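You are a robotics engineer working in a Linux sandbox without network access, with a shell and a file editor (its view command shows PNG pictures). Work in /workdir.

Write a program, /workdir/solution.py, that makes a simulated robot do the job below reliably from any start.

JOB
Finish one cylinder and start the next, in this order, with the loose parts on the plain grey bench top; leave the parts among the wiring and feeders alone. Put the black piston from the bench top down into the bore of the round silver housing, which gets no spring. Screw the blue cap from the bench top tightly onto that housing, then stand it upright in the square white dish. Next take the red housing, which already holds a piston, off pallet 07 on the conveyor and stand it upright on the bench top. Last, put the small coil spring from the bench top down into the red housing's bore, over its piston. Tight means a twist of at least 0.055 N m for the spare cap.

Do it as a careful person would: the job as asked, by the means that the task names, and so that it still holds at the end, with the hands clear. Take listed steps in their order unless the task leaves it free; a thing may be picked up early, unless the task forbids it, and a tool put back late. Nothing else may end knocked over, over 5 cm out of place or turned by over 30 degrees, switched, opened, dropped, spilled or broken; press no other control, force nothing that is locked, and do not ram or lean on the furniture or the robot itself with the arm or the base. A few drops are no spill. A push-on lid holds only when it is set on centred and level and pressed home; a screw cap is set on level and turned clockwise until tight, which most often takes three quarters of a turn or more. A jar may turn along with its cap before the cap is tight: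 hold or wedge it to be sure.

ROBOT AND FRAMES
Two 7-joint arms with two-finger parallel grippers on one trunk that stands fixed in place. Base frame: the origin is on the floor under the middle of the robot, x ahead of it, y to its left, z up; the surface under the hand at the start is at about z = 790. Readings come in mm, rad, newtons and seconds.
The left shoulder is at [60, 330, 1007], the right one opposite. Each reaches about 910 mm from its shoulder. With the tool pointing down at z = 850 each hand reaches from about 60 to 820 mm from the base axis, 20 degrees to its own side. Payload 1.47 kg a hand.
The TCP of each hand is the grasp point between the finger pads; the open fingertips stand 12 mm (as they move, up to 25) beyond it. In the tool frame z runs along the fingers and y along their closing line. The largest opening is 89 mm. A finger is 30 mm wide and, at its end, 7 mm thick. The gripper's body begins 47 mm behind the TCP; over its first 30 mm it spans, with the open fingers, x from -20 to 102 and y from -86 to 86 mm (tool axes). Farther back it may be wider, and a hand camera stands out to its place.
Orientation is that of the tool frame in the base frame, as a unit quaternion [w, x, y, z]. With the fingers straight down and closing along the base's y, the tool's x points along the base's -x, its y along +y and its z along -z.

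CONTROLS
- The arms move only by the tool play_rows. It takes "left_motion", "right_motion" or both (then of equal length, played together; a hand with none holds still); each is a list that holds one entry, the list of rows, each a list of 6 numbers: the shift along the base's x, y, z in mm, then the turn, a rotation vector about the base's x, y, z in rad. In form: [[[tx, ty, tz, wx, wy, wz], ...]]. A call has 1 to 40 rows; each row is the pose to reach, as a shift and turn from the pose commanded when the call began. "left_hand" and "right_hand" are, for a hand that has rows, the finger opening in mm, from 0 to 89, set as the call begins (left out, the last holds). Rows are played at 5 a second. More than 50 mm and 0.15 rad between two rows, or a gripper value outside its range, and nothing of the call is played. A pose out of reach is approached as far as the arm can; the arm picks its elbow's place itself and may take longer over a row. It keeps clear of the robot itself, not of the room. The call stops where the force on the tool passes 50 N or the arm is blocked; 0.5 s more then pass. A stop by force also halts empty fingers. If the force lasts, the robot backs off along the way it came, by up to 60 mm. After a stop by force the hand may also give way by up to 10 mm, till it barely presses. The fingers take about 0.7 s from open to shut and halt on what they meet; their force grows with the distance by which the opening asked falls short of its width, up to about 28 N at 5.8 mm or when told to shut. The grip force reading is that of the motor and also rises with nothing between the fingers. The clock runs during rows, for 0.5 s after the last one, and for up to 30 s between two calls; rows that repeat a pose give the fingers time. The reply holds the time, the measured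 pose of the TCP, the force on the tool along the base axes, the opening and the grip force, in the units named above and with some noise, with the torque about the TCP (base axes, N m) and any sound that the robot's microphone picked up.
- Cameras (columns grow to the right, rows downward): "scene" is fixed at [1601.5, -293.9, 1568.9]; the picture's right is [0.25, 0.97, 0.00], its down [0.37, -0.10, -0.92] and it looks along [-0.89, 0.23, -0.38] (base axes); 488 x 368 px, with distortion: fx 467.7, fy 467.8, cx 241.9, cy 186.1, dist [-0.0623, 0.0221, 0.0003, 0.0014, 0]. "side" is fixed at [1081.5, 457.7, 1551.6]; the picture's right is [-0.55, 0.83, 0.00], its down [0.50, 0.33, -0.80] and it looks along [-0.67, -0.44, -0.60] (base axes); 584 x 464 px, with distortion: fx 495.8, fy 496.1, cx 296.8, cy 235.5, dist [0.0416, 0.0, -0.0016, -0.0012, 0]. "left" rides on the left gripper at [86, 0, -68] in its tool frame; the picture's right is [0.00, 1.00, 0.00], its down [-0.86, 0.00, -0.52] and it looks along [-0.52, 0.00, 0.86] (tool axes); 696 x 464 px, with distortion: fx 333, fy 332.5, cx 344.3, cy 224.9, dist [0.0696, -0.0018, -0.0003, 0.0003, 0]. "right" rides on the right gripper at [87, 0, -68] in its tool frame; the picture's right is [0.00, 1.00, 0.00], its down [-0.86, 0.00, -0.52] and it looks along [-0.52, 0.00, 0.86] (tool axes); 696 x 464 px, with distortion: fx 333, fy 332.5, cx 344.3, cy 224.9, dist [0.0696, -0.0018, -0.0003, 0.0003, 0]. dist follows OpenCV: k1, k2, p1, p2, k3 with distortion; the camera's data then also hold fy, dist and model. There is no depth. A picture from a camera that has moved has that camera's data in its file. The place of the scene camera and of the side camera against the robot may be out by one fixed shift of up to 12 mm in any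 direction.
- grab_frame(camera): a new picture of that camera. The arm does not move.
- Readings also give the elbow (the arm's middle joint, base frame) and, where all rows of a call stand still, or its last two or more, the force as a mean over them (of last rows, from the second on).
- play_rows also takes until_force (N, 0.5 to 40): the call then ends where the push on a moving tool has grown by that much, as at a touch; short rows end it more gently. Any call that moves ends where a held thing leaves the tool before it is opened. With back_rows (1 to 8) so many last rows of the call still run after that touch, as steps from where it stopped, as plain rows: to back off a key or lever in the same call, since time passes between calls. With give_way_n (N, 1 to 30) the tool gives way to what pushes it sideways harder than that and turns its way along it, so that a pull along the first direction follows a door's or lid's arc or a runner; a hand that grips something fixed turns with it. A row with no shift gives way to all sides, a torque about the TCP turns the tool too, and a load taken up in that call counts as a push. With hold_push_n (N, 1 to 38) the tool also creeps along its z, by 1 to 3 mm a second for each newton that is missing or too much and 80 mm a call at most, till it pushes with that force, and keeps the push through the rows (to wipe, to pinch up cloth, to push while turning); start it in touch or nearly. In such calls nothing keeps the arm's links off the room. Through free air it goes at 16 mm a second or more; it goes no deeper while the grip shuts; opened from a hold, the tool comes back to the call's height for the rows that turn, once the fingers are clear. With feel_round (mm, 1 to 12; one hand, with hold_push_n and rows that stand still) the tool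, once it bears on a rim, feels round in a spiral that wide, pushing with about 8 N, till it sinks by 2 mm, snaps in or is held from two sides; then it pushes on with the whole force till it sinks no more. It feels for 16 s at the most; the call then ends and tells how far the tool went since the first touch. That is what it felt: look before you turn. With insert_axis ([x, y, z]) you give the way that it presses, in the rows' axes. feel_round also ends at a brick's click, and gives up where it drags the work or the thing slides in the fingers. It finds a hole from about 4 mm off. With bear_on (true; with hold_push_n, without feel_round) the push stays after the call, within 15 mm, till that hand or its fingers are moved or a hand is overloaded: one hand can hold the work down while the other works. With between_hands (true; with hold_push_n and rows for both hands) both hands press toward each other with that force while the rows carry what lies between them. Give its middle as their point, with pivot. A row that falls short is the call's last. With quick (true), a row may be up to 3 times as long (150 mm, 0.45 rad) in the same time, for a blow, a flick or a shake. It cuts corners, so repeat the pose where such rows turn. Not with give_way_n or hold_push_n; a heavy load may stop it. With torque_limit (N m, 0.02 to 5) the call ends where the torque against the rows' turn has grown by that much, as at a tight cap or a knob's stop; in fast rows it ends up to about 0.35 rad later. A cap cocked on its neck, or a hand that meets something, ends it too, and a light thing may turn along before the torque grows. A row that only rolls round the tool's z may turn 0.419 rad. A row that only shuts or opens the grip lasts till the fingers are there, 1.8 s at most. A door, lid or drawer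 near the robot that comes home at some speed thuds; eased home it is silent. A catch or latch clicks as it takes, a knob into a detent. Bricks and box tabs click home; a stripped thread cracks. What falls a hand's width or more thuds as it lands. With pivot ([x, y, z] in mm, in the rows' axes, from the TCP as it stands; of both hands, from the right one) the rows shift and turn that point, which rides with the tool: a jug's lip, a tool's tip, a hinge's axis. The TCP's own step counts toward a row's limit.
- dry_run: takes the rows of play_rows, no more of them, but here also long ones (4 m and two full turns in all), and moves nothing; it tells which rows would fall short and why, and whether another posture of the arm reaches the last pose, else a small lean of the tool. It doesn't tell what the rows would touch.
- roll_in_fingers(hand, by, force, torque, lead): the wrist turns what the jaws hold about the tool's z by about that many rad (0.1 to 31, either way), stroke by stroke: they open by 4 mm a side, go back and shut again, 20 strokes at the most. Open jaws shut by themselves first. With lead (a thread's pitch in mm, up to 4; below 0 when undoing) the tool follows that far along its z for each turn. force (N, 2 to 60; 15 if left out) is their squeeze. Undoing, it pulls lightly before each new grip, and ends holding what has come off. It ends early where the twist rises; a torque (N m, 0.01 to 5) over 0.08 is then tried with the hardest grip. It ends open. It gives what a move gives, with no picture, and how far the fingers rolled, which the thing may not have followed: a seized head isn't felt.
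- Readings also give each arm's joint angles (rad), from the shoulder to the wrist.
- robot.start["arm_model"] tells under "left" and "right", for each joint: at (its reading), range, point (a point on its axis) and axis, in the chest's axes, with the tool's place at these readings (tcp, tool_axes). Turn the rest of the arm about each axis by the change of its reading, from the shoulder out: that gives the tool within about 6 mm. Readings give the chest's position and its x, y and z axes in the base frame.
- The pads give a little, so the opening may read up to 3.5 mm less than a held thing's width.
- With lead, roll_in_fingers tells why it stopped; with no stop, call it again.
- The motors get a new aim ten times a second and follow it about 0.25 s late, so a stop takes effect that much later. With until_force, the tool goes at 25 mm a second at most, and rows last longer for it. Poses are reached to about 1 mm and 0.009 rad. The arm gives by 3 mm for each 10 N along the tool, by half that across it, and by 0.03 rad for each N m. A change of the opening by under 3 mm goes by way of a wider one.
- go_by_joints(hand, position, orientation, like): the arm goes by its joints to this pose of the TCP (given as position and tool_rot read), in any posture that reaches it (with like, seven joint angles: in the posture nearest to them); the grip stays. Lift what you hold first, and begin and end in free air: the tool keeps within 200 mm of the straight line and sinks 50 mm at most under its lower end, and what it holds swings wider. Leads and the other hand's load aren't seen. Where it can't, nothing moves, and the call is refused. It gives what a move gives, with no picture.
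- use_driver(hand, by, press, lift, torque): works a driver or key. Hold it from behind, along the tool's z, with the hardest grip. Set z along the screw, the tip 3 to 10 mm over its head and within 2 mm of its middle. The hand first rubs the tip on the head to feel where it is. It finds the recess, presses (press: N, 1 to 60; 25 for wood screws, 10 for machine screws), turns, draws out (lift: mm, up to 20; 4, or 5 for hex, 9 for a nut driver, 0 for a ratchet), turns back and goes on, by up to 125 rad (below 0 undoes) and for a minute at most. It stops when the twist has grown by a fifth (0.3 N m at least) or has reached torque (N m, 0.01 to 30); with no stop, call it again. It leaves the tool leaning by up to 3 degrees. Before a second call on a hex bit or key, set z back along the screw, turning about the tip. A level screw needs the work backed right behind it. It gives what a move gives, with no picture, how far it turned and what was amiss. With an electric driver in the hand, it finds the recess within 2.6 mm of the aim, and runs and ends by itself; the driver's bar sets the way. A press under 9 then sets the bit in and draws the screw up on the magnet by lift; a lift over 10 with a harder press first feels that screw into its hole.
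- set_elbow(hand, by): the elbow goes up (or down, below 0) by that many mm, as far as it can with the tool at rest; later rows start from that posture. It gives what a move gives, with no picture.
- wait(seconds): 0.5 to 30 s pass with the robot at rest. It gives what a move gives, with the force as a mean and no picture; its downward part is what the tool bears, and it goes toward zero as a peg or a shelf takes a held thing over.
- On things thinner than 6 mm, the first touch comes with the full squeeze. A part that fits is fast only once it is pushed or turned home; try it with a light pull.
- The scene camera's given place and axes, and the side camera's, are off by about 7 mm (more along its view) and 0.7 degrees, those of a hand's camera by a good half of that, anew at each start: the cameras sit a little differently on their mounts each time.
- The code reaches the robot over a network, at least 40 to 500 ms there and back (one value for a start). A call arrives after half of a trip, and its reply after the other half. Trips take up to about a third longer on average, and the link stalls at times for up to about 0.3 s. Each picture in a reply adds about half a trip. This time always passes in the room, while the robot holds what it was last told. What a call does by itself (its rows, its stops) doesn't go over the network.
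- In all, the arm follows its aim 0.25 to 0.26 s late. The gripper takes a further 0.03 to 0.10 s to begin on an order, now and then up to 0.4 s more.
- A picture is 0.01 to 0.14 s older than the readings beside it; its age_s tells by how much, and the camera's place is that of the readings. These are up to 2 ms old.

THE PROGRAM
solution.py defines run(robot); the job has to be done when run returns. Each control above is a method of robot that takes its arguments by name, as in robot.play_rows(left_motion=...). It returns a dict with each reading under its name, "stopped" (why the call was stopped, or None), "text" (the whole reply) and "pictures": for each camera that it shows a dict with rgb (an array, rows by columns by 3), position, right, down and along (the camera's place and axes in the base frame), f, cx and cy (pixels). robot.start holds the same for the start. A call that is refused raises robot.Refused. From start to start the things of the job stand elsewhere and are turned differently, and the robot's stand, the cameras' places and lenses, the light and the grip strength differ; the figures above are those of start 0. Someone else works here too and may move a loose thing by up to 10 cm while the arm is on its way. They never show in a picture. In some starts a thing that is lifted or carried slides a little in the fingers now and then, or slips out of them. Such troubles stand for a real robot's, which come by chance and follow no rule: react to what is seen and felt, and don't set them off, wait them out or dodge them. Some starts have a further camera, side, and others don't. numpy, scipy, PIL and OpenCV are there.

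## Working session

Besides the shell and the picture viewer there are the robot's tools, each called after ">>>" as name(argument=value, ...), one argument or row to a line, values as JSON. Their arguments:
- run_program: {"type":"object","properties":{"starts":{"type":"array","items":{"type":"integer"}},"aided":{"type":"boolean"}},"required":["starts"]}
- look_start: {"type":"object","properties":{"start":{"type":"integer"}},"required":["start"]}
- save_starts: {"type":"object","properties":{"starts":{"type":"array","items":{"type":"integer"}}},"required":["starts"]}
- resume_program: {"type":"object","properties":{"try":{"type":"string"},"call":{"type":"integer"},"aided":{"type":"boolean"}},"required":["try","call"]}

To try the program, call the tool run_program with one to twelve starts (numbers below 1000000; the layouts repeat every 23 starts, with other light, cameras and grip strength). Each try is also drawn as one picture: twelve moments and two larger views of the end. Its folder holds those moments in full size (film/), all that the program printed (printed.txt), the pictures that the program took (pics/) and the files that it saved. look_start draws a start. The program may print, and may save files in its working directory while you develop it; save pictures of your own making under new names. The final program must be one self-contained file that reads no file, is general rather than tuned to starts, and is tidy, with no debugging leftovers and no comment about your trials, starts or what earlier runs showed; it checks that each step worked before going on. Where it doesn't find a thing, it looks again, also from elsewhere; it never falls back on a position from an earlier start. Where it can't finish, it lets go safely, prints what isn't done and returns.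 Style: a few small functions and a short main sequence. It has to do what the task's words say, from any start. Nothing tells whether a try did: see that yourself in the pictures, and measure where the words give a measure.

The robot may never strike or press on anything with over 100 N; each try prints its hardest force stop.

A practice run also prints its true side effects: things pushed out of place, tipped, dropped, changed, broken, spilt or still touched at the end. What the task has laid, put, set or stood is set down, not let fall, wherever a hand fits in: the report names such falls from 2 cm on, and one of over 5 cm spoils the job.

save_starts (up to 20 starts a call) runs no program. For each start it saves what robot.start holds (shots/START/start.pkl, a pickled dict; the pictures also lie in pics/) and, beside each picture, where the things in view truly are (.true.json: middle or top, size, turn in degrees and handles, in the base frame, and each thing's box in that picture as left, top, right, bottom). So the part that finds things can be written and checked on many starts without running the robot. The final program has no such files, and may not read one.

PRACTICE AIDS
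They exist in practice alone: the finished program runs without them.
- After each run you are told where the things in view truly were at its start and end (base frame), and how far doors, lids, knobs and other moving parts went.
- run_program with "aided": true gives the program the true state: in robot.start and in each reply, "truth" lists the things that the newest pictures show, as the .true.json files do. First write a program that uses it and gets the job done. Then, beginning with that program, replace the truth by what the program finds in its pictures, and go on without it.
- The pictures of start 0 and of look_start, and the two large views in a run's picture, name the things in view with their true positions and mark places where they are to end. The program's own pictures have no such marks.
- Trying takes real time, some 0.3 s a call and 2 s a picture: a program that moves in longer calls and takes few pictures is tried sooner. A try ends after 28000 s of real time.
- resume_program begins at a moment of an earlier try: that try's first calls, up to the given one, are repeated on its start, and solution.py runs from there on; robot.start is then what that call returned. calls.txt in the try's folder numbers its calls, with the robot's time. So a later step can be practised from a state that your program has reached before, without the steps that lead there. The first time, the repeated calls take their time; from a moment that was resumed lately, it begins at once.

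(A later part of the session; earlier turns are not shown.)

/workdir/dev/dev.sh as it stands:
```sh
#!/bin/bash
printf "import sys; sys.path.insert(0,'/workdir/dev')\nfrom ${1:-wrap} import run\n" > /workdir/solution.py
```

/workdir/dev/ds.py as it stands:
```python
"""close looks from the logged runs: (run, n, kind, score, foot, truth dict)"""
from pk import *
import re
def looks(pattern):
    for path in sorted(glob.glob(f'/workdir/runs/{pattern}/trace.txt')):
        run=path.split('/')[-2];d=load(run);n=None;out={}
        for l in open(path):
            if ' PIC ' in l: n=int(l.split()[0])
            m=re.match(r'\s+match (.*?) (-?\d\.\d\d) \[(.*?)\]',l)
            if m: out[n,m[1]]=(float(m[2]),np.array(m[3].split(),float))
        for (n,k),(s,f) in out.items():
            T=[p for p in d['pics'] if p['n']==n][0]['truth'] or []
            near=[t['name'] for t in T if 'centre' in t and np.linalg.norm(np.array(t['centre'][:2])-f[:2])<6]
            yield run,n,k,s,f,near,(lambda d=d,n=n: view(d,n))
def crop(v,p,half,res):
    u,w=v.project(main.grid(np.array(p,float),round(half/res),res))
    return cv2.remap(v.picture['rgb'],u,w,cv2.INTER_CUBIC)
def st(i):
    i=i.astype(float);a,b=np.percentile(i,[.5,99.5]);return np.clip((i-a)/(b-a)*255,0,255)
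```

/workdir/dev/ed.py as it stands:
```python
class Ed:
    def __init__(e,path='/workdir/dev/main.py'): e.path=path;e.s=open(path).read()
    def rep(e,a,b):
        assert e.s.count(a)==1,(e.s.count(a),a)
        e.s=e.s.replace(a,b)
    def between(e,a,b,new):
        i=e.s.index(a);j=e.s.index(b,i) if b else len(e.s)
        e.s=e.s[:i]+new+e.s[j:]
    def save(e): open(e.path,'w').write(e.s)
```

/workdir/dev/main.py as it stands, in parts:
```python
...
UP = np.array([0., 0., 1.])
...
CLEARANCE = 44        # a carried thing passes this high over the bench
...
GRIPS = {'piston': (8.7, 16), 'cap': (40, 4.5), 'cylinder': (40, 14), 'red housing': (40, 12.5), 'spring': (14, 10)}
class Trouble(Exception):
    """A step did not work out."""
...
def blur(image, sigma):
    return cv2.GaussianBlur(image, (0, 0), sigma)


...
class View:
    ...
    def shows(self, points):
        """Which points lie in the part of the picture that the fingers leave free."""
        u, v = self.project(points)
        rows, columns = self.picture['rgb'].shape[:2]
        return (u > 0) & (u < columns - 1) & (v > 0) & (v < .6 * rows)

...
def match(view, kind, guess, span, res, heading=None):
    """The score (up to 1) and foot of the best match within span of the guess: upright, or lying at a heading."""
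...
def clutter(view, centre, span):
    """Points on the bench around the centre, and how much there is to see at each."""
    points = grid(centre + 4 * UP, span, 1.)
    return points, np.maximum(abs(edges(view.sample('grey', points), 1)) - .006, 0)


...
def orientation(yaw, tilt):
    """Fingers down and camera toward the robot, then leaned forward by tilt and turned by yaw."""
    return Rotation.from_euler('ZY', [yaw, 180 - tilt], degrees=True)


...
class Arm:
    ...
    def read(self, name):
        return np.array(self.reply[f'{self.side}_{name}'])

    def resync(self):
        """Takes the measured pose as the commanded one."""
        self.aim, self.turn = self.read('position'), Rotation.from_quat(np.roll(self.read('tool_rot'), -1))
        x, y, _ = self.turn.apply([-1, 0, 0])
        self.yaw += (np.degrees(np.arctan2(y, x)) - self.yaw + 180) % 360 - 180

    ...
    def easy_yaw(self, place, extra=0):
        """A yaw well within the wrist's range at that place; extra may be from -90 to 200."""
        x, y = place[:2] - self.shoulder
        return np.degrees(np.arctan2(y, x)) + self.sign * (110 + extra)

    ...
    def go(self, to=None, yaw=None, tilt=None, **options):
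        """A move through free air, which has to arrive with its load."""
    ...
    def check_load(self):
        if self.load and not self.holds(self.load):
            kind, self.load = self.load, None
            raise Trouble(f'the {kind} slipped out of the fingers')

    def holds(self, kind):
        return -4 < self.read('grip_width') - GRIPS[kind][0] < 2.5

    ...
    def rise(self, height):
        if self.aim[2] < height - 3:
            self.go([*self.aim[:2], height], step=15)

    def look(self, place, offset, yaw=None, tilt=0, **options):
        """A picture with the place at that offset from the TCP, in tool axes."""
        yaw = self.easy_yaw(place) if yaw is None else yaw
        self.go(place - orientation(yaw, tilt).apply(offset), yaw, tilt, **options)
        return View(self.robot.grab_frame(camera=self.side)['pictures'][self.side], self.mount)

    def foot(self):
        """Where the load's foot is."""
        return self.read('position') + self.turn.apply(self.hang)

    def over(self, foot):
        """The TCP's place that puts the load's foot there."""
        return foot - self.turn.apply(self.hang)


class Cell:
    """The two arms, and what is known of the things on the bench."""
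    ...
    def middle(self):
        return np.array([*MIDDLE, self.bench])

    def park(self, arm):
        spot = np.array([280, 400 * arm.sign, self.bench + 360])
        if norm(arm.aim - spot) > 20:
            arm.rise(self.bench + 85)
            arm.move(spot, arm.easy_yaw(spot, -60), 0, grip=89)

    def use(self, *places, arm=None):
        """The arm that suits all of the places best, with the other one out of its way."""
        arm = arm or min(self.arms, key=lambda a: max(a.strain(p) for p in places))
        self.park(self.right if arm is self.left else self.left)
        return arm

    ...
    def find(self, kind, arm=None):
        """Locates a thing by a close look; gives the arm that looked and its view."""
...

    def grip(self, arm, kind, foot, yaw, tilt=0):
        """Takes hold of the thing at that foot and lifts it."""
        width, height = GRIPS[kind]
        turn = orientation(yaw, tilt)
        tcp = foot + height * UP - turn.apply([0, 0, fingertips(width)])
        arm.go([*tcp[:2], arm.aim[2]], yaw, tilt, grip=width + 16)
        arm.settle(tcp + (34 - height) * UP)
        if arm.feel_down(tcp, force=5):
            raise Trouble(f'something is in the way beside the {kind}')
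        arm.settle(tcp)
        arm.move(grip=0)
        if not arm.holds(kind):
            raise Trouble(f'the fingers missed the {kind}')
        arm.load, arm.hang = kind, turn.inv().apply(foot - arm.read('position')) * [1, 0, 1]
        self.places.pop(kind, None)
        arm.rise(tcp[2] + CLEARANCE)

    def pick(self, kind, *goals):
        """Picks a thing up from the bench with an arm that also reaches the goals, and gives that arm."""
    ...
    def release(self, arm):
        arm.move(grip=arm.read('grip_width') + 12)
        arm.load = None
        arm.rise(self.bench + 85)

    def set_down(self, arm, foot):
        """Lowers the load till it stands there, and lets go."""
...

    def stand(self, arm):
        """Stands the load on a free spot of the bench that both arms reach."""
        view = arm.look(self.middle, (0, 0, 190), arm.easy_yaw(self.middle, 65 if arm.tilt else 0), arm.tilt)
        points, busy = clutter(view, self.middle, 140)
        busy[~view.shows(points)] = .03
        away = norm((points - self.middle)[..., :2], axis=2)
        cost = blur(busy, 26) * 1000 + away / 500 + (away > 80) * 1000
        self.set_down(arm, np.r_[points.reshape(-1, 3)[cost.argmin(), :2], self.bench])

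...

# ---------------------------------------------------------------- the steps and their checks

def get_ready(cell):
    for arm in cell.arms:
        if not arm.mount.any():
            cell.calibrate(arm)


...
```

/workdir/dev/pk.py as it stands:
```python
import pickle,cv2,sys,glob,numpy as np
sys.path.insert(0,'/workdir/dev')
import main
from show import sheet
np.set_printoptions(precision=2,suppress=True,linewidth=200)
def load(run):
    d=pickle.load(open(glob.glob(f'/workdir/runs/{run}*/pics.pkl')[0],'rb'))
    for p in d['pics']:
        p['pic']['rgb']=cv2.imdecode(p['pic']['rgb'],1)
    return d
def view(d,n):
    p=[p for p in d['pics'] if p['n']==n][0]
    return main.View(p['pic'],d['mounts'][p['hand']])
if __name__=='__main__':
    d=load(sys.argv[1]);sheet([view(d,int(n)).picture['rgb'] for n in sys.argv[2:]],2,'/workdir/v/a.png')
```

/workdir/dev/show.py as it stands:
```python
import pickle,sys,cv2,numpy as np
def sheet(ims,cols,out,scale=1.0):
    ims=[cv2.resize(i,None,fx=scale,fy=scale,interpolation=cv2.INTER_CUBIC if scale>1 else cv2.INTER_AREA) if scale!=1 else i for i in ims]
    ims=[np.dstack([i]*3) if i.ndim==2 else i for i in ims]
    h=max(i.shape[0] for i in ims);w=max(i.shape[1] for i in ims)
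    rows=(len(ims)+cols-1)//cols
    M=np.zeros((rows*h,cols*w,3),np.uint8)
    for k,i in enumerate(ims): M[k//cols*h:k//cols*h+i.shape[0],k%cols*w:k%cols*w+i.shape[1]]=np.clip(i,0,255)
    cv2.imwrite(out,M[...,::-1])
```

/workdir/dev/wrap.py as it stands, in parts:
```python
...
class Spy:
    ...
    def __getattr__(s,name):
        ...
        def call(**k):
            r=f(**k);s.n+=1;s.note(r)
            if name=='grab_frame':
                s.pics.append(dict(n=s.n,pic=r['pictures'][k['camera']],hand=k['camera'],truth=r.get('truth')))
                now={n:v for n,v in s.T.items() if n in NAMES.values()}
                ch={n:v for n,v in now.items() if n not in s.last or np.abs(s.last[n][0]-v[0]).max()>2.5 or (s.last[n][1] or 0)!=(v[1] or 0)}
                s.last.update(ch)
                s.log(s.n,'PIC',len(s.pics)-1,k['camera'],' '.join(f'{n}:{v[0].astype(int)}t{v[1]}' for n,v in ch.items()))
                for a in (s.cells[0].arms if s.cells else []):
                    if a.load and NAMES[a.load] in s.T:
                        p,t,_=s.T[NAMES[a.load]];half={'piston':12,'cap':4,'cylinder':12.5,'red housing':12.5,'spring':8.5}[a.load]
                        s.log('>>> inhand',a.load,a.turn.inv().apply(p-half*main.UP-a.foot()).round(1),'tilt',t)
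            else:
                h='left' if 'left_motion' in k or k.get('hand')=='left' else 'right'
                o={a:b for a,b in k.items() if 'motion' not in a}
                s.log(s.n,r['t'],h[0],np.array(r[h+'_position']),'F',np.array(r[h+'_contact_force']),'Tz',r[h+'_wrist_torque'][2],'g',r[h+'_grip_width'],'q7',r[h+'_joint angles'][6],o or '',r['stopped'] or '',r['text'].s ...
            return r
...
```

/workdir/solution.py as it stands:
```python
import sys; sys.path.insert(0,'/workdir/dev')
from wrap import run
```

```bash
cd /workdir/dev; cp main.py main_v3.py; cat > e1.py <<'E'
from ed import Ed
e=Ed()
e.rep('''            kind, self.load = self.load, None
            raise Trouble(f'the {kind} slipped out of the fingers')
''','''            raise Trouble(f'the {self.load} slipped out of the fingers')
''')
e.rep('''    def grip(self, arm, kind, foot, yaw, tilt=0):
        """Takes hold of the thing at that foot and lifts it."""
        width, height = GRIPS[kind]
''','''    def grip(self, arm, kind, foot, yaw, tilt=0, height=None):
        """Takes hold of the thing at that foot and lifts it."""
        width, height = GRIPS[kind][0], height or GRIPS[kind][1]
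''')
e.between('    def stand(self, arm):','\n\n# ---------------------------------------------------------------- the steps','''    def free_spot(self, arm):
        """A free spot of the bench that both arms reach."""
        view = arm.look(self.middle, (0, 0, 190), arm.easy_yaw(self.middle, 65 if arm.tilt else 0), arm.tilt)
        points, busy = clutter(view, self.middle, 140)
        busy[~view.shows(points)] = .03
        away = norm((points - self.middle)[..., :2], axis=2)
        cost = blur(busy, 26) * 1000 + away / 500 + (away > 80) * 1000
        return np.r_[points.reshape(-1, 3)[cost.argmin(), :2], self.bench]

    def stand(self, arm):
        self.set_down(arm, self.free_spot(arm))

    def stand_up(self, arm, kind, heading):
        """Grips a fallen thing across its axis, and leans the hand till the thing tips onto its base."""
        along = orientation(heading, 0).apply([-1, 0, 0])
        extra = (arm.sign * (heading + 180 - arm.easy_yaw(self.places[kind])) + 110) % 360 - 110
        yaw = arm.easy_yaw(self.places[kind], np.clip(extra, -95, 235))
        self.grip(arm, kind, self.places[kind] + 8 * along, yaw, 8, height=3.5)
        arm.hang[0] -= 17
        spot = self.free_spot(arm)
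        arm.go(yaw=arm.easy_yaw(spot, 65), tilt=-58)
        self.set_down(arm, spot)

    def empty_hands(self):
        """Leaves both hands empty and clear of the bench."""
        for arm in self.arms:
            if arm.load and arm.holds(arm.load):
                arm.rise(self.bench + CLEARANCE + arm.hang[2])
                self.stand(arm)
            elif arm.load:
                self.places[arm.load] = arm.foot()
                self.release(arm)
            elif arm.aim[2] < self.bench + 80:
                self.release(arm)
''')
e.save()
E
python e1.py
cat > exp.py <<'E'
import pickle,glob,numpy as np,main,wrap
from main import UP,norm,orientation
def restore(robot,run):
    d=pickle.load(open(glob.glob(f'/workdir/runs/{run}*/pics.pkl')[0],'rb'))
    c=main.Cell(robot);c.bench=d['bench']
    for a in c.arms:
        a.mount=d['mounts'][a.side]
        e=a.easy_yaw(a.aim,50);a.yaw=e;a.resync()
    return c
def entry(robot):
    c=restore(robot,'027_start18')
    c.empty_hands()
    p=np.array([538,-4,c.bench])
    a=c.use(p)
    main.print(a.side)
    for extra in (-60,0,45,90):
        a.look(p,(55,0,85),a.easy_yaw(p,extra),grip=89)
    a.go([*c.middle[:2],c.bench+190],a.easy_yaw(c.middle,65),-58)
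    for d in ((0,0),(80,0),(-80,0),(0,80),(0,-80),(-57,57*a.sign)):
        s=c.middle+[*d,20]
        r=robot.robot.dry_run(**{a.side+'_motion':[[[*(s-a.aim),0,0,0]]]})
        main.print(f"{d} {r['text'][:200]}")
    a.go([*p[:2],c.bench+100],tilt=0)
    c.places['spring']=p
    c.stand_up(a,'spring',165)
    c.find('spring')
def run(robot): wrap.run(robot,entry)
E
./dev.sh exp
```

```text
(no output)
```

>>> resume_program(
  try="027_start18",
  call=196,
  aided=true,
)

```text
start 18: the program crashed; ended at 364 s after 24 calls; force stops 0; side effects: none; picture: runs/028_start18/film.png
truly, at the start (base frame, mm): large piston middle [499.0, -48.0, 802.0], turned 10.0 degrees; housing silver top [384.0, -199.0, 793.0], turned 127.0 degrees; large-bore housing middle [384.0, -199.0, 802.0], turned 49.0 degrees; weighing dish top [595.0, 96.0, 793.0], turned 126.0 degrees; large-bore housing middle [792.0, 363.0, 973.0], turned -100.0 degrees; assembly bench top top [480.0, -400.0, 790.0], turned -90.0 degrees; coil spring middle [522.0, 1.0, 798.0], turned -118.0 degrees; housing red top [792.0, 363.0, 964.0], turned -90.0 degrees; spare cap middle [450.0, -20.0, 794.0], turned -90.0 degrees
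truly, at the end (base frame, mm): large piston middle [596.0, 101.0, 808.0], turned -166.0 degrees; housing silver top [596.0, 101.0, 796.0], turned -26.0 degrees; large-bore housing middle [596.0, 101.0, 805.0], turned -104.0 degrees; weighing dish top [595.0, 96.0, 793.0], turned 126.0 degrees; large-bore housing middle [420.0, -12.0, 802.0], turned -146.0 degrees; assembly bench top top [480.0, -400.0, 790.0], turned -90.0 degrees; coil spring middle [519.0, -75.0, 798.0], turned -135.0 degrees; housing red top [420.0, -12.0, 793.0], turned -136.0 degrees; small piston middle [420.0, -12.0, 805.0], turned -136.0 degrees; weighing dish middle [595.0, 96.0, 795.0], turned 126.0 degrees; spare cap middle [596.0, 101.0, 818.0], turned -10.0 degrees; small piston middle [510.0, -219.0, 802.0], turned -90.0 degrees; stray cap middle [826.0, -69.0, 794.0], turned -90.0 degrees
truly, parts that move: gauge plunger slides from 0 (shut) to 55 (open) mm: -0 at the start, -0 to -0 on the way, -0 at the end; conveyor clamp knob turns from 0 (shut) to 180 (open) degrees: 0 at the start, 0 to 0 on the way, 0 at the end; clamp link slides from -5 (shut) to 5 (open) mm: 0 at the start, 0 to 0 on the way, 0 at the end; plate clamp knob turns from 0 (shut) to 180 (open) degrees: 0 at the start, 0 to 0 on the way, 0 at the end; spring slide slides from 0 (shut) to 80 (open) mm: 0 at the start, 0 to 0 on the way, 0 at the end
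right
(0, 0) every row is in reach
(80, 0) every row is in reach
(-80, 0) every row is in reach
(0, 80) every row is in reach
(0, -80) every row is in reach
(-57, -57) every row is in reach
Traceback (most recent call last):
  File "/workdir/dev/exp.py", line 27, in run
    def run(robot): wrap.run(robot,entry)
                    ~~~~~~~~^^^^^^^^^^^^^
  File "/workdir/dev/wrap.py", line 57, in run
    try: (entry or main.run)(spy)
         ~~~~~~~~~~~~~~~~~~~^^^^^
  File "/workdir/dev/exp.py", line 25, in entry
    c.stand_up(a,'spring',165)
    ~~~~~~~~~~^^^^^^^^^^^^^^^^
  File "/workdir/dev/main.py", line 584, in stand_up
    self.grip(arm, kind, self.places[kind] + 8 * along, yaw, 8, height=3.5)
    ~~~~~~~~~^^^^^^^^^^^^^^^^^^^^^^^^^^^^^^^^^^^^^^^^^^^^^^^^^^^^^^^^^^^^^^
  File "/workdir/dev/main.py", line 537, in grip
    raise Trouble(f'the fingers missed the {kind}')
main.Trouble: the fingers missed the spring
```

```bash
cd /workdir; cut -c1-200 runs/028_start18/trace.txt; cd dev; python pk.py 028 $(grep PIC ../runs/028_start18/trace.txt | cut -d' ' -f1)
```

```text
>>> right
1 333.3 r [592.6 -19.6 875.5] F [ 0.1 -0.2 -0.5] Tz -0.02 g 88.7 q7 -2.395 {'right_hand': 89.0}  
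2 PIC 0 right large piston:[596 101 808]t0 housing:[596 101 805]t0 weighing dish:[595  96 795]t0 red:[420 -12 802]t0 coil spring:[519 -75 798]t0 spare cap:[596 101 818]t0
3 336.1 r [552.7 -57.7 876.9] F [-0.8  0.5  0.8] Tz -0.02 g 88.7 q7 -1.433 {'right_hand': 89.0}  
4 PIC 1 right 
5 338.4 r [511.6 -52.3 877.1] F [ 0.2 -0.2 -0.2] Tz 0.0 g 88.7 q7 -0.627 {'right_hand': 89.0}  
6 PIC 2 right 
7 340.9 r [485.7 -17.7 876. ] F [ 0.8  0.6 -0.6] Tz -0.02 g 88.7 q7 0.223 {'right_hand': 89.0}  
8 PIC 3 right 
9 344.2 r [411.6  -0.3 982.6] F [-0.2  0.  -0.3] Tz 0.01 g 88.7 q7 0.403   
>>> (0, 0) every row is in reach
>>> (80, 0) every row is in reach
>>> (-80, 0) every row is in reach
>>> (0, 80) every row is in reach
>>> (0, -80) every row is in reach
>>> (-57, -57) every row is in reach
10 349.3 r [538.2  -5.4 891.4] F [0.1 0.  0.3] Tz 0.01 g 88.7 q7 -0.572   
11 353.1 r [527.8  -2.2 891.6] F [ 0.3 -0.8  0. ] Tz 0.0 g 29.6 q7 -2.337 {'right_hand': 30.0}  
12 354.4 r [527.2  -2.8 849.7] F [-0.3  0.   0. ] Tz 0.0 g 29.6 q7 -2.367   
13 355.2 r [527.8  -1.9 849.8] F [ 0.3  0.  -0.2] Tz 0.04 g 29.6 q7 -2.367   
14 356.1 r [526.9  -1.  848.9] F [-0.8  0.  -0.6] Tz 0.03 g 29.6 q7 -2.365   
15 360.9 r [527.2  -0.8 820.2] F [ 0.2  0.1 -0.8] Tz -0.02 g 29.6 q7 -2.375 {'until_force': 5}  
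16 361.8 r [527.   -0.8 820.1] F [-0.3  0.  -0.5] Tz -0.01 g 29.6 q7 -2.375   
17 362.7 r [527.   -0.8 818.9] F [-0.5 -0.4 -1.8] Tz 0.01 g 29.6 q7 -2.377   
18 363.9 r [527.   -0.8 818.9] F [-0.1 -0.4  0.1] Tz 0.01 g 0.3 q7 -2.377 {'right_hand': 0.0}  
```

View /workdir/v/a.png

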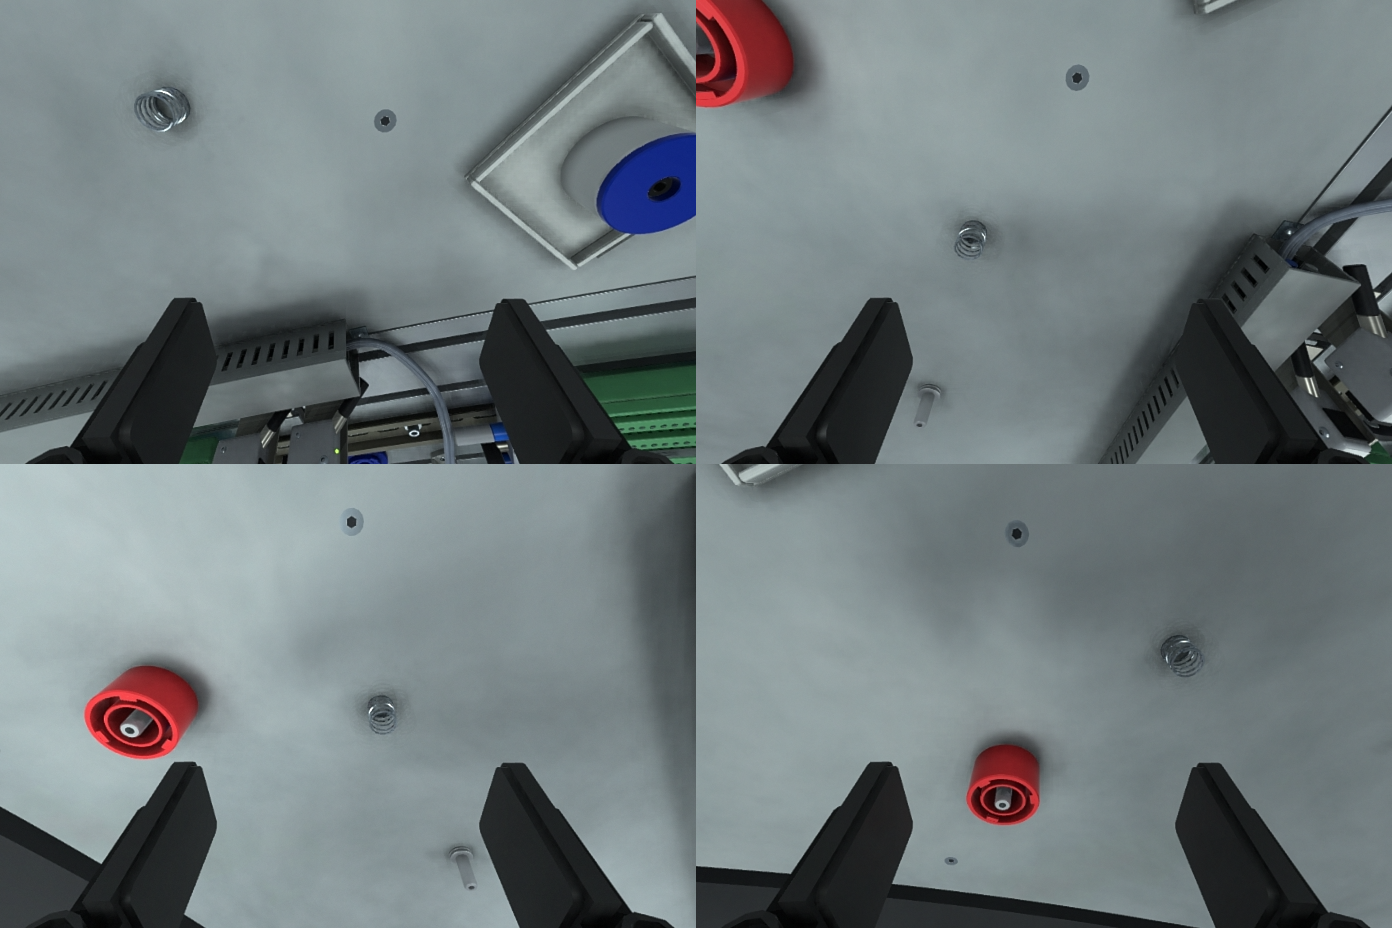

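```bash
cd /workdir/dev; cat > exp.py <<'E'
import pickle,glob,numpy as np,main,wrap
from main import UP,norm,orientation
def lay(c,kind,extra):
    a=c.pick(kind,c.middle)
    spot=c.free_spot(a)
    a.go(yaw=a.easy_yaw(spot,extra),tilt=-66)
    a.go(a.over(spot+50*UP));a.go(a.over(spot+(16 if kind=='spring' else 22)*UP),step=8)
    c.release(a)
    a.look(spot,(0,0,190),grip=89)
    t=c.robot.T[wrap.NAMES[kind]]
    main.print(f'laid {kind} {spot} -> {t}')
    return a,np.r_[t[0][:2],c.bench],t[1]
def lying(view,kind,guess):
    best=max((main.match(view,kind,guess,6,.4,h)+(h,) for h in range(0,180 if kind=='spring' else 360,10)),key=lambda m:m[0])
    return best
def entry(robot):
    c=main.Cell(robot);main.get_ready(c)
    for kind in ('spring','piston'):
      for extra in (65,10):
        try:
            a,p,tilt=lay(c,kind,extra)
            if tilt<45: c.places[kind]=p;continue
            a=c.use(p)
            for ex in (-60,60,0):
                v=a.look(p,(55,0,85),a.easy_yaw(p,ex),grip=89)
                s,f,h=lying(v,kind,p)
                robot.log('LYING',kind,robot.n,round(s,2),f-p,h)
            c.places[kind]=f
            c.stand_up(a,kind,h)
            c.find(kind)
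            main.print(f'stood {kind} {c.robot.T[wrap.NAMES[kind]]}')
        except main.Trouble as t:
            main.print(f'{t}');c.empty_hands();break
def run(robot): wrap.run(robot,entry)
E
./dev.sh exp
```

```text
(no output)
```

>>> run_program(
  starts=[1,2],
  aided=true,
)

```text
start 1: the program crashed; ended at 227 s after 133 calls; force stops 0; side effects: spring is still touched; picture: runs/029_start1/film.png
truly, at the start (base frame, mm): large piston middle [462.0, 229.0, 802.0], turned 8.0 degrees; housing silver top [585.0, 139.0, 793.0], turned -46.0 degrees; large-bore housing middle [585.0, 139.0, 802.0], turned -124.0 degrees; weighing dish top [606.0, -42.0, 793.0], turned -167.0 degrees; large-bore housing middle [792.0, 413.0, 973.0], turned -100.0 degrees; assembly bench top top [480.0, -350.0, 790.0], turned -90.0 degrees; coil spring middle [556.0, 269.0, 798.0], turned -44.0 degrees; housing red top [792.0, 413.0, 964.0], turned -90.0 degrees; small piston middle [465.0, -70.0, 802.0], turned -90.0 degrees; spare cap middle [450.0, 30.0, 794.0], turned -90.0 degrees
truly, at the end (base frame, mm): large piston middle [462.0, 229.0, 802.0], turned 8.0 degrees; housing silver top [585.0, 139.0, 793.0], turned -46.0 degrees; large-bore housing middle [585.0, 139.0, 802.0], turned -124.0 degrees; weighing dish top [606.0, -42.0, 793.0], turned -167.0 degrees; large-bore housing middle [792.0, 413.0, 973.0], turned -100.0 degrees; assembly bench top top [480.0, -350.0, 790.0], turned -90.0 degrees; coil spring middle [415.0, 9.0, 948.0], turned -43.0 degrees; housing red top [792.0, 413.0, 964.0], turned -90.0 degrees; spare cap middle [450.0, 30.0, 794.0], turned -90.0 degrees; small piston middle [465.0, -70.0, 802.0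], turned -90.0 degrees; weighing dish middle [606.0, -42.0, 795.0], turned -167.0 degrees; stray cap middle [826.0, -19.0, 794.0], turned -90.0 degrees
truly, parts that move: gauge plunger slides from 0 (shut) to 55 (open) mm: -0 at the start, -0 to -0 on the way, -0 at the end
laid spring [369.    -1.   790.12] -> (array([359.,  10., 797.]), 90, 38.0)
stood spring (array([367., -34., 798.]), 0, -93.0)
laid spring [369.    -2.   790.12] -> (array([369.,   9., 797.]), 90, -18.0)
the right arm did not get through: fell short
Traceback (most recent call last):
  File "/workdir/dev/exp.py", line 29, in entry
    c.stand_up(a,kind,h)
    ~~~~~~~~~~^^^^^^^^^^
  File "/workdir/dev/main.py", line 586, in stand_up
    spot = self.free_spot(arm)
  File "/workdir/dev/main.py", line 569, in free_spot
    view = arm.look(self.middle, (0, 0, 190), arm.easy_yaw(self.middle, 65 if arm.tilt else 0), arm.tilt)
  File "/workdir/dev/main.py", line 394, in look
    self.go(place - orientation(yaw, tilt).apply(offset), yaw, tilt, **options)
    ~~~~~~~^^^^^^^^^^^^^^^^^^^^^^^^^^^^^^^^^^^^^^^^^^^^^^^^^^^^^^^^^^^^^^^^^^^^
  File "/workdir/dev/main.py", line 318, in go
    raise Trouble(f'the {self.side} arm did not get through: {stopped}')
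main.Trouble: the right arm did not get through: fell short

During handling of the above exception, another exception occurred:

Traceback (most recent call last):
  File "/workdir/dev/exp.py", line 34, in run
    def run(robot): wrap.run(robot,entry)
                    ~~~~~~~~^^^^^^^^^^^^^
  File "/workdir/dev/wrap.py", line 57, in run
    try: (entry or main.run)(spy)
         ~~~~~~~~~~~~~~~~~~~^^^^^
  File "/workdir/dev/exp.py", line 33, in entry
    main.print(f'{t}');c.empty_hands();break
                       ~~~~~~~~~~~~~^^
  File "/workdir/dev/main.py", line 595, in empty_hands
    self.stand(arm)
    ~~~~~~~~~~^^^^^
  File "/workdir/dev/main.py", line 577, in stand
    self.set_down(arm, self.free_spot(arm))
                       ~~~~~~~~~~~~~~^^^^^
  File "/workdir/dev/main.py", line 569, in free_spot
    view = arm.look(self.middle, (0, 0, 190), arm.easy_yaw(self.middle, 65 if arm.tilt else 0), arm.tilt)
  File "/workdir/dev/main.py", line 394, in look
    self.go(place - orientation(yaw, tilt).apply(offset), yaw, tilt, **options)
    ~~~~~~~^^^^^^^^^^^^^^^^^^^^^^^^^^^^^^^^^^^^^^^^^^^^^^^^^^^^^^^^^^^^^^^^^^^^
  File "/workdir/dev/main.py", line 318, in go
    raise Trouble(f'the {self.side} arm did not get through: {stopped}')
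main.Trouble: the right arm did not get through: fell short

start 2: the program ran to its end; ended at 288 s after 171 calls; force stops 0; side effects: none; picture: runs/029_start2/film.png
truly, at the start (base frame, mm): large piston middle [306.0, 52.0, 802.0], turned -51.0 degrees; housing silver top [517.0, 85.0, 793.0], turned -172.0 degrees; large-bore housing middle [517.0, 85.0, 802.0], turned 110.0 degrees; weighing dish top [365.0, -178.0, 793.0], turned 30.0 degrees; large-bore housing middle [742.0, 363.0, 973.0], turned -100.0 degrees; assembly bench top top [430.0, -400.0, 790.0], turned -90.0 degrees; coil spring middle [447.0, -34.0, 798.0], turned -142.0 degrees; housing red top [742.0, 363.0, 964.0], turned -90.0 degrees; weighing dish middle [365.0, -178.0, 795.0], turned 30.0 degrees; small piston middle [460.0, -197.0, 802.0], turned -90.0 degrees; spare cap middle [400.0, -20.0, 794.0], turned -90.0 degrees; near limit switch middle [600.0, 398.0, 939.0], slid to -0.0 (shut 0.0, open 4.0)
truly, at the end (base frame, mm): large piston middle [356.0, 59.0, 802.0], turned -129.0 degrees; housing silver top [519.0, 84.0, 793.0], turned -173.0 degrees; large-bore housing middle [519.0, 84.0, 802.0], turned 109.0 degrees; weighing dish top [365.0, -178.0, 793.0], turned 30.0 degrees; large-bore housing middle [742.0, 363.0, 973.0], turned -100.0 degrees; assembly bench top top [430.0, -400.0, 790.0], turned -90.0 degrees; coil spring middle [471.0, -53.0, 798.0], turned 130.0 degrees; housing red top [742.0, 363.0, 964.0], turned -90.0 degrees; spare cap middle [400.0, -20.0, 794.0], turned -90.0 degrees; weighing dish middle [365.0, -178.0, 795.0], turned 30.0 degrees; small piston middle [460.0, -197.0, 802.0], turned -90.0 degrees; near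 limit switch middle [600.0, 398.0, 939.0], slid to -0.0 (shut 0.0, open 4.0)
truly, parts that move: near limit switch slides from 0 (shut) to 4 (open) mm: -0 at the start, -0 to -0 on the way, -0 at the end; gauge plunger slides from 0 (shut) to 55 (open) mm: -0 at the start, -0 to -0 on the way, -0 at the end; spring slide slides from 0 (shut) to 80 (open) mm: 0 at the start, 0 to 0 on the way, 0 at the end
laid spring [435.    51.   789.92] -> (array([435.,  41., 797.]), 90, 141.0)
stood spring (array([416.,  79., 798.]), 180, 127.0)
the left arm did not get through: fell short
laid piston [435.    50.   789.92] -> (array([438.,  56., 802.]), 0, -131.0)
laid piston [354.    57.   789.92] -> (array([356.,  59., 802.]), 0, -129.0)
```

```bash
cd /workdir; grep -E "LYING|inhand|>>> [a-z]+ " runs/029_start1/trace.txt | grep -v fit| cut -c1-150; tail -22 runs/029_start1/trace.txt | cut -c1-260;  grep -E "LYING" runs/029_start2/trace.txt; grep -B8 -A3 "did not get" runs/029_start2/trace.txt | cut -c1-260
```

```text
>>> identify spring 0.82 [555.87 269.56   0.  ]
>>> identify spring 0.82 [555.64 269.36   0.  ]
>>> inhand spring [-0.   0.  -0.6] tilt 1
>>> laid spring [369.    -1.   790.12] -> (array([359.,  10., 797.]), 90, 38.0)
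LYING spring 77 0.65 [0.14 0.01 0.  ] 130
LYING spring 79 0.68 [-0.82  0.13  0.  ] 130
LYING spring 81 0.67 [-0.3 -0.3  0. ] 130
>>> inhand spring [8.9 0.3 2.4] tilt 89
>>> identify spring 0.82 [367.21 -33.44   0.  ]
>>> identify spring 0.79 [367.02 -33.42   0.  ]
>>> stood spring (array([367., -34., 798.]), 0, -93.0)
>>> identify spring 0.8 [367.11 -33.29   0.  ]
>>> inhand spring [0.4 0.  0. ] tilt 1
>>> laid spring [369.    -2.   790.12] -> (array([369.,   9., 797.]), 90, -18.0)
LYING spring 121 0.74 [0.2  0.38 0.  ] 70
LYING spring 123 0.69 [1.17 2.26 0.  ] 70
LYING spring 125 0.59 [0.24 1.3  0.  ] 70
>>> the right arm did not get through: fell short
117 197.9 l [369.5  -2.5 979.4] F [ 1.4 -0.6 -0.5] Tz 0.01 g 88.6 q7 -1.203 {'left_hand': 89.0}  
118 PIC 30 left coil spring:[369   9 797]t90
>>> laid spring [369.    -2.   790.12] -> (array([369.,   9., 797.]), 90, -18.0)
119 201.2 l [ 280.3  399.6 1149.5] F [ 0.2 -0.4  0.1] Tz -0.01 g 88.6 q7 -1.468 {'left_hand': 89.0}  
120 204.7 r [424.4   5.  874.7] F [0.5 1.  0. ] Tz -0.03 g 89.2 q7 0.354 {'right_hand': 89.0}  
121 PIC 31 right 
LYING spring 121 0.74 [0.2  0.38 0.  ] 70
122 209.3 r [339.3 -38.2 875.1] F [-0.2  0.6  0.4] Tz 0.03 g 89.2 q7 2.122 {'right_hand': 89.0}  
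123 PIC 32 right 
LYING spring 123 0.69 [1.17 2.26 0.  ] 70
124 212.0 r [394.9 -40.2 874.4] F [-0.1 -0.2  0.2] Tz -0.03 g 89.2 q7 1.173 {'right_hand': 89.0}  
125 PIC 33 right 
LYING spring 125 0.59 [0.24 1.3  0.  ] 70
126 214.7 r [372.8  20.8 874.5] F [-1.1 -0.2  0.2] Tz -0.01 g 29.6 q7 2.159 {'right_hand': 30.0}  
127 215.6 r [373.3  20.9 848.9] F [ 0.  -0.7 -0.1] Tz 0.0 g 29.6 q7 2.145   
128 220.4 r [373.8  21.2 818.6] F [-0.3  0.1 -0.1] Tz 0.04 g 29.6 q7 2.128 {'until_force': 5}  
129 221.3 r [373.8  21.3 818.7] F [ 0.2  0.2 -0.2] Tz 0.01 g 29.6 q7 2.128   
130 222.5 r [373.8  21.2 818.7] F [-0.3  0.  -0.5] Tz 0.01 g 14.6 q7 2.128 {'right_hand': 0.0}  
131 223.7 r [373.5  21.2 862.9] F [-0.1  0.7 -0.4] Tz 0.0 g 14.6 q7 2.15   
132 226.5 r [423.1  18.5 968.1] F [ 1.4 -0.1 -0.8] Tz 0.01 g 14.6 q7 2.988   
>>> the right arm did not get through: fell short
133 227.4 r [422.9  18.5 970. ] F [ 0.3  0.2 -0.3] Tz 0.04 g 14.6 q7 2.993   
LYING spring 82 0.71 [ 0.75 -0.86  0.  ] 50
LYING spring 84 0.72 [-0.19  0.08  0.  ] 50
LYING spring 86 0.73 [ 0.97 -0.2   0.  ] 50
117 200.1 l [408.5   0.4 980.4] F [-0.8 -0.4 -0.3] Tz -0.02 g 14.7 q7 1.702   
118 PIC 32 left coil spring:[410   0 954]t179
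>>> inhand spring [-0.5 -1.5 -0.6] tilt 179
119 202.8 l [410.2  -0.7 980.8] F [-0.1 -0.3 -0.3] Tz -0.01 g 14.7 q7 0.721   
120 205.5 l [476.6 -21.1 855.5] F [ 1.  -0.6  0.1] Tz -0.01 g 14.7 q7 0.634   
121 207.2 l [477.5 -23.2 827.4] F [-1.2 -0.6 13.5] Tz 0.12 g 14.7 q7 0.599   
122 209.3 l [477.7 -23.4 828.1] F [0.2 0.  0.1] Tz 0.0 g 26.4 q7 0.604 {'left_hand': 26.7}  
123 210.8 l [476.4 -21.6 867. ] F [ 0.6 -0.5 -0.5] Tz 0.01 g 26.4 q7 0.67   
>>> the left arm did not get through: fell short
124 211.7 l [476.7 -21.4 867.5] F [ 0.1 -0.4  0.6] Tz 0.0 g 38.7 q7 0.667 {'left_hand': 38.4}  
125 212.6 l [476.5 -21.3 875.4] F [ 0.   0.4 -0.8] Tz -0.02 g 38.7 q7 0.682   
126 217.4 l [ 279.7  400.2 1150. ] F [ 0.9  0.  -0.1] Tz 0.01 g 88.6 q7 0.737 {'left_hand': 89.0}  
```

```bash
cd /workdir; head -5 runs/029_start1/calls.txt | cut -c1-300; grep -E "^[0-9]+ [0-9.]+ r " runs/029_start1/trace.txt | sed -E 's/ F \[.*q7/ q7/' | cut -c1-90 | sed -n '18,60p'; python - <<'E'
import pickle,glob
f=glob.glob('/workdir/shots/*/start.pkl')[0]
d=pickle.load(open(f,'rb'));print(d['arm_model']['right'])
E
```

```text
1 2.6 s play_rows
2 4.7 s play_rows
3 4.8 s grab_frame
4 6.5 s play_rows
5 6.7 s grab_frame
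78 132.4 r [330.4 -36.4 874.8] q7 -0.063 {'right_hand': 89.0}  
80 135.2 r [385.9 -38.1 875.3] q7 -1.381 {'right_hand': 89.0}  
82 137.7 r [352.3  16.6 875.2] q7 -1.332 {'right_hand': 30.0}  
83 139.3 r [351.6  18.3 849.1] q7 -1.37   
84 144.2 r [351.7  18.8 818.4] q7 -1.431 {'until_force': 5}  
85 145.0 r [351.6  19.  818.5] q7 -1.431   
86 146.1 r [351.6  19.  818.5] q7 -1.431 {'right_hand': 0.0}  
87 147.3 r [351.2  18.5 862.4] q7 -1.349   
88 150.1 r [426.8  20.2 978.1] q7 -0.323   
90 153.2 r [427.3  20.1 978.3] q7 0.241   
91 155.8 r [362.5 -37.3 863. ] q7 -0.005   
92 157.1 r [362.7 -37.1 839.6] q7 -0.024   
93 160.8 r [363.  -37.4 820.7] q7 -0.037 {'until_force': 3} stopped in row 16 (right hand)
94 162.2 r [363.  -37.4 820.7] q7 -0.037 {'right_hand': 26.4}  
95 163.6 r [362.8 -37.7 874.9] q7 0.003   
96 166.9 r [ 279.5 -400.4 1149.8] q7 0.74 {'right_hand': 89.0}  
120 204.7 r [424.4   5.  874.7] q7 0.354 {'right_hand': 89.0}  
122 209.3 r [339.3 -38.2 875.1] q7 2.122 {'right_hand': 89.0}  
124 212.0 r [394.9 -40.2 874.4] q7 1.173 {'right_hand': 89.0}  
126 214.7 r [372.8  20.8 874.5] q7 2.159 {'right_hand': 30.0}  
127 215.6 r [373.3  20.9 848.9] q7 2.145   
128 220.4 r [373.8  21.2 818.6] q7 2.128 {'until_force': 5}  
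129 221.3 r [373.8  21.3 818.7] q7 2.128   
130 222.5 r [373.8  21.2 818.7] q7 2.128 {'right_hand': 0.0}  
131 223.7 r [373.5  21.2 862.9] q7 2.15   
132 226.5 r [423.1  18.5 968.1] q7 2.988   
133 227.4 r [422.9  18.5 970. ] q7 2.993   
{'at': [1.1308, -0.48346, -0.42394, 1.83364, -0.19565, 1.75057, -2.42636], 'range': [[-3.05433, 3.05433], [-2.02458, 2.05949], [-3.05433, 3.05433], [-0.05236, 3.15905], [-3.05433, 3.05433], [-1.65806, 3.10669], [-3.05433, 3.05433]], 'point': [[60.0, -330.0, 0.0], [60.0, -330.0, 0.0], [2.0, -453.2, 259.4], [39.6, -424.1, 281.7], [293.6, -223.4, 417.8], [293.6, -223.4, 417.8], [351.0, -173.6, 320.8]], 'axis': [[0.0, 0.0, 1.0], [-0.9047, 0.426, 0.0], [-0.198, -0.4205, 0.8854], [-0.6694, 0.7178, 0.1912], [0.7429, 0.6451, 0.179], [-0.6557, 0.7551, 0.0], [0.0001, 0.0001, -1.0]], 'slides': [False, False, False, False, False, False, False], 'tcp': [351.0, -173.6, 171.0], 'tool_axes': [[-1.0, 0.0001, -0.0001], [0.0001, 1.0, 0.0001], [0.0001, 0.0001, -1.0]]}
```

```bash
cd /workdir; for d in runs/026* runs/024*; do echo $d L $(grep -E "^[0-9]+ [0-9.]+ l \[ *2[78][0-9].* (399|400).* 11[45]" $d/trace.txt | grep -oE "q7 [-0-9.]+" | cut -c4-8) R $(grep -E "^[0-9]+ [0-9.]+ r \[ *2[78][0-9].* -(399|400).* 11[45]" $d/trace.txt | grep -oE "q7 [-0-9.]+" | cut -c4-8) range $(grep -oE "q7 [-0-9.]+" $d/trace.txt | cut -c4- | sort -g | sed -n '1p;$p'); done
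```

```text
runs/026_start19 L -1.58 R -1.99 -1.70 range -3.019 0.836
runs/026_start21 L -1.95 -1.78 R -1.69 -1.53 -1.52 range -2.962 0.489
runs/026_start22 L -1.81 -1.57 -1.55 -1.34 R -1.63 range -2.892 0.803
runs/026_start31 L -1.89 -1.66 -1.7 -1.70 -1.96 -1.95 -1.81 R -2.51 -2.52 -2.52 -2.53 -2.65 range -3.012 0.496
runs/026_start34 L -1.75 -1.73 R -2.02 -1.91 range -2.894 0.827
runs/026_start40 L -1.83 -1.76 -2.04 -1.86 R -1.63 -1.63 -1.6 range -2.88 0.651
runs/026_start43 L -1.68 R -1.84 -1.89 range -2.908 0.81
runs/024_start14 L -1.75 -1.47 -1.46 -1.75 R -1.43 -1.53 -1.59 range -2.965 0.513
runs/024_start15 L -1.90 -1.67 -1.67 -1.86 -1.68 -1.69 R -1.70 -1.46 -1.33 -1.38 -1.54 -1.49 range -2.958 0.557
runs/024_start16 L -1.84 -1.82 -1.82 -1.90 R -1.99 -1.75 -1.74 range -2.899 0.712
runs/024_start6 L -1.66 -1.47 -1.58 -1.88 -1.72 -1.60 -1.46 R -1.92 -1.62 -1.55 -1.58 -1.56 range -2.965 0.75
```

```bash
cd /workdir/dev; cp exp.py exp_lay.py; python - <<'E'
from ed import Ed
e=Ed('/workdir/dev/wrap.py')
e.rep("'q7',r[h+'_joint angles'][6],","'q7',r[h+'_joint angles'][6],np.round(r[h+'_joint angles'][:6],1),")
e.save()
E
cat > exp.py <<'E'
import pickle,glob,numpy as np,main,wrap
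from main import UP,norm,orientation
def entry(robot):
    c=main.Cell(robot)
    for a in c.arms:
        c.use(arm=a);home=list(a.read('joint angles'))
        show=lambda s:main.print(f"{a.side[0]} {s} {a.read('joint angles').round(1)} {a.read('elbow').round()}")
        for extra in (-30,0,30):
            try:
                a.go(c.middle+190*UP,a.easy_yaw(c.middle,extra),0);show(f'{extra} up')
                a.go(tilt=-58);a.go(c.middle+60*UP);show('lean')
                a.go(c.middle+190*UP,tilt=0);show('back')
            except main.Trouble as t: show(t)
            c.park(a)
            r=robot.go_by_joints(hand=a.side,position=list(a.aim),orientation=list(np.roll(a.turn.as_quat(),1)),like=home);a.reply=r;show('reset')
def run(robot): wrap.run(robot,entry)
E
./dev.sh exp
```

```text
(no output)
```

>>> run_program(
  starts=[1],
  aided=true,
)

```text
start 1: the program ran to its end; ended at 90 s after 37 calls; force stops 0; side effects: none; picture: runs/030_start1/film.png
truly, at the start (base frame, mm): large piston middle [462.0, 229.0, 802.0], turned 8.0 degrees; housing silver top [585.0, 139.0, 793.0], turned -46.0 degrees; large-bore housing middle [585.0, 139.0, 802.0], turned -124.0 degrees; weighing dish top [606.0, -42.0, 793.0], turned -167.0 degrees; large-bore housing middle [792.0, 413.0, 973.0], turned -100.0 degrees; assembly bench top top [480.0, -350.0, 790.0], turned -90.0 degrees; coil spring middle [556.0, 269.0, 798.0], turned -44.0 degrees; housing red top [792.0, 413.0, 964.0], turned -90.0 degrees; small piston middle [465.0, -70.0, 802.0], turned -90.0 degrees; spare cap middle [450.0, 30.0, 794.0], turned -90.0 degrees
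truly, at the end (base frame, mm): large piston middle [462.0, 229.0, 802.0], turned 8.0 degrees; housing silver top [585.0, 139.0, 793.0], turned -46.0 degrees; large-bore housing middle [585.0, 139.0, 802.0], turned -124.0 degrees; weighing dish top [606.0, -42.0, 793.0], turned -167.0 degrees; large-bore housing middle [792.0, 413.0, 973.0], turned -100.0 degrees; assembly bench top top [480.0, -350.0, 790.0], turned -90.0 degrees; coil spring middle [556.0, 269.0, 798.0], turned -44.0 degrees; housing red top [792.0, 413.0, 964.0], turned -90.0 degrees
l -30 up [ 0.9  0.  -0.1  2.   0.   1.1 -1.7] [ 102.  289. 1296.]
l lean [ 0.5  0.6 -0.2  1.8  0.9  1.6 -2.5] [ 243.  233. 1218.]
l back [ 0.9  0.  -0.2  2.   0.   1.1 -1.7] [ 104.  288. 1297.]
l reset [ 0.3 -0.8 -0.3  2.1 -0.2  1.8 -1.9] [-108.  393. 1241.]
l 0 up [ 0.5  0.   0.2  2.  -0.   1.1 -1.2] [ 104.  290. 1300.]
l lean [ 0.3  0.3  0.1  2.2  1.2  1.1 -2.5] [ 198.  281. 1268.]
l back [ 0.6  0.   0.2  2.  -0.   1.1 -1.2] [ 105.  291. 1297.]
l reset [ 0.3 -0.8 -0.3  2.1 -0.2  1.8 -1.9] [-113.  395. 1241.]
l 30 up [ 0.4  0.   0.4  2.  -0.   1.1 -0.7] [ 104.  292. 1300.]
l lean [ 0.5  0.1  0.   2.5  1.8  0.8 -2.5] [ 137.  287. 1291.]
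l back [ 0.5  0.   0.2  2.  -0.   1.1 -0.7] [ 106.  289. 1295.]
l reset [ 0.3 -0.8 -0.3  2.1 -0.2  1.8 -1.9] [-108.  394. 1240.]
r -30 up [ 0.6  0.   0.1  2.  -0.   1.1 -1.7] [ 104. -291. 1296.]
r lean [ 0.3  0.6  0.1  1.8  0.8  1.5 -2.5] [ 252. -259. 1222.]
r back [ 0.6  0.   0.1  2.   0.   1.1 -1.7] [ 107. -290. 1301.]
r reset [ 0.3 -0.8 -0.3  2.1 -0.2  1.8 -1.9] [-108. -402. 1240.]
r 0 up [ 0.5  0.   0.2  2.  -0.   1.1 -1.2] [ 107. -288. 1296.]
r lean [ 0.3  0.3  0.   2.2  1.2  1.1 -2.5] [ 193. -281. 1272.]
r back [ 0.6  0.   0.1  2.  -0.   1.1 -1.2] [ 106. -288. 1300.]
r reset [ 0.3 -0.8 -0.3  2.1 -0.2  1.8 -1.9] [-111. -399. 1240.]
r 30 up [ 0.4  0.   0.3  2.  -0.   1.1 -0.7] [ 108. -292. 1298.]
r lean [ 0.5  0.1  0.   2.5  1.8  0.8 -2.5] [ 138. -285. 1291.]
r back [ 0.6  0.   0.2  2.  -0.   1.1 -0.7] [ 104. -287. 1299.]
r reset [ 0.3 -0.8 -0.3  2.1 -0.2  1.8 -1.9] [-109. -396. 1242.]
```

```bash
cd /workdir/dev; cat > t11.py <<'E'
from ds import *
import time
def data():
    out=[]
    for path in sorted(glob.glob('/workdir/runs/02[4-9]*/trace.txt')+glob.glob('/workdir/runs/03*/trace.txt')):
        run=path.split('/')[-2];n=None;items=[]
        for l in open(path):
            if ' PIC ' in l: n=int(l.split()[0])
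            m=re.match(r'>>> identify spring (-?\d\.\d+) \[(.*?)\]',l)
            if m: items.append((n,float(m[1]),np.array(m[2].split(),float)))
            if l.startswith('LYING spring'): items.append((n,-1,None))
        if not items: continue
        d=load(run)
        for n,s,f in items:
            T=[p for p in d['pics'] if p['n']==n][0]['truth'] or []
            sp=[t for t in T if t['name']=='coil spring']
            if f is None: f=np.r_[sp[0]['centre'][:2],0.]
            f[2]=d['bench']
            lab='none'
            if sp and np.linalg.norm(np.array(sp[0]['centre'][:2])-f[:2])<20:
                lab='lying' if 45<sp[0].get('tilt',0)<135 else 'up'
                if lab=='lying': f=np.r_[sp[0]['centre'][:2],d['bench']]
            out.append((run,n,lab,f,view(d,n)))
    return out
if __name__=='__main__':
    D=data();pickle.dump([(r,n,l,f,v.picture,np.zeros(6),v.eye,v.axes) for r,n,l,f,v in D],open('/workdir/v/lying.pkl','wb'))
    t=time.time();R={}
    for run,n,lab,f,v in D:
        s,ff,h=max((main.match(v,'spring',f,20,.4,h)+(h,) for h in range(0,180,15)),key=lambda m:m[0])
        R.setdefault(lab,[]).append(round(s,2))
    for k,v in R.items(): print(k,sorted(v))
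    print((time.time()-t)/len(D))
E
python t11.py
```

```text
none [0.07, 0.09, 0.09, 0.09, 0.09, 0.1, 0.1, 0.1, 0.1, 0.1, 0.1, 0.1, 0.1, 0.1, 0.1, 0.1, 0.1, 0.1, 0.1, 0.11, 0.11, 0.11, 0.11, 0.11, 0.11, 0.11, 0.11, 0.11, 0.11, 0.12, 0.12, 0.12, 0.12, 0.13, 0.13, 0.13, 0.13, 0.19, 0.19, 0.19, 0.19, 0.33, 0.34, 0.34, 0.34, 0.34, 0.34, 0.35, 0.35, 0.35, 0.35, 0.35, 0.36, 0.36, 0.36, 0.36, 0.36, 0.36, 0.36, 0.36, 0.36, 0.37, 0.37, 0.37, 0.37, 0.37, 0.38, 0.38, 0.39, 0.4, 0.57, 0.59, 0.6, 0.65, 0.77, 0.77]
up [0.31, 0.32, 0.32, 0.32, 0.33, 0.33, 0.33, 0.33, 0.34, 0.34, 0.34, 0.34, 0.34, 0.35, 0.35, 0.35, 0.35, 0.35, 0.36, 0.36, 0.36, 0.36, 0.38, 0.38, 0.39, 0.39, 0.39, 0.41, 0.45, 0.46, 0.51, 0.52]
lying [0.57, 0.58, 0.59, 0.6, 0.61, 0.61, 0.62, 0.62, 0.63, 0.63, 0.63, 0.64, 0.64, 0.65, 0.66, 0.66, 0.69, 0.7, 0.72, 0.72, 0.72]
0.3169132554253867
```

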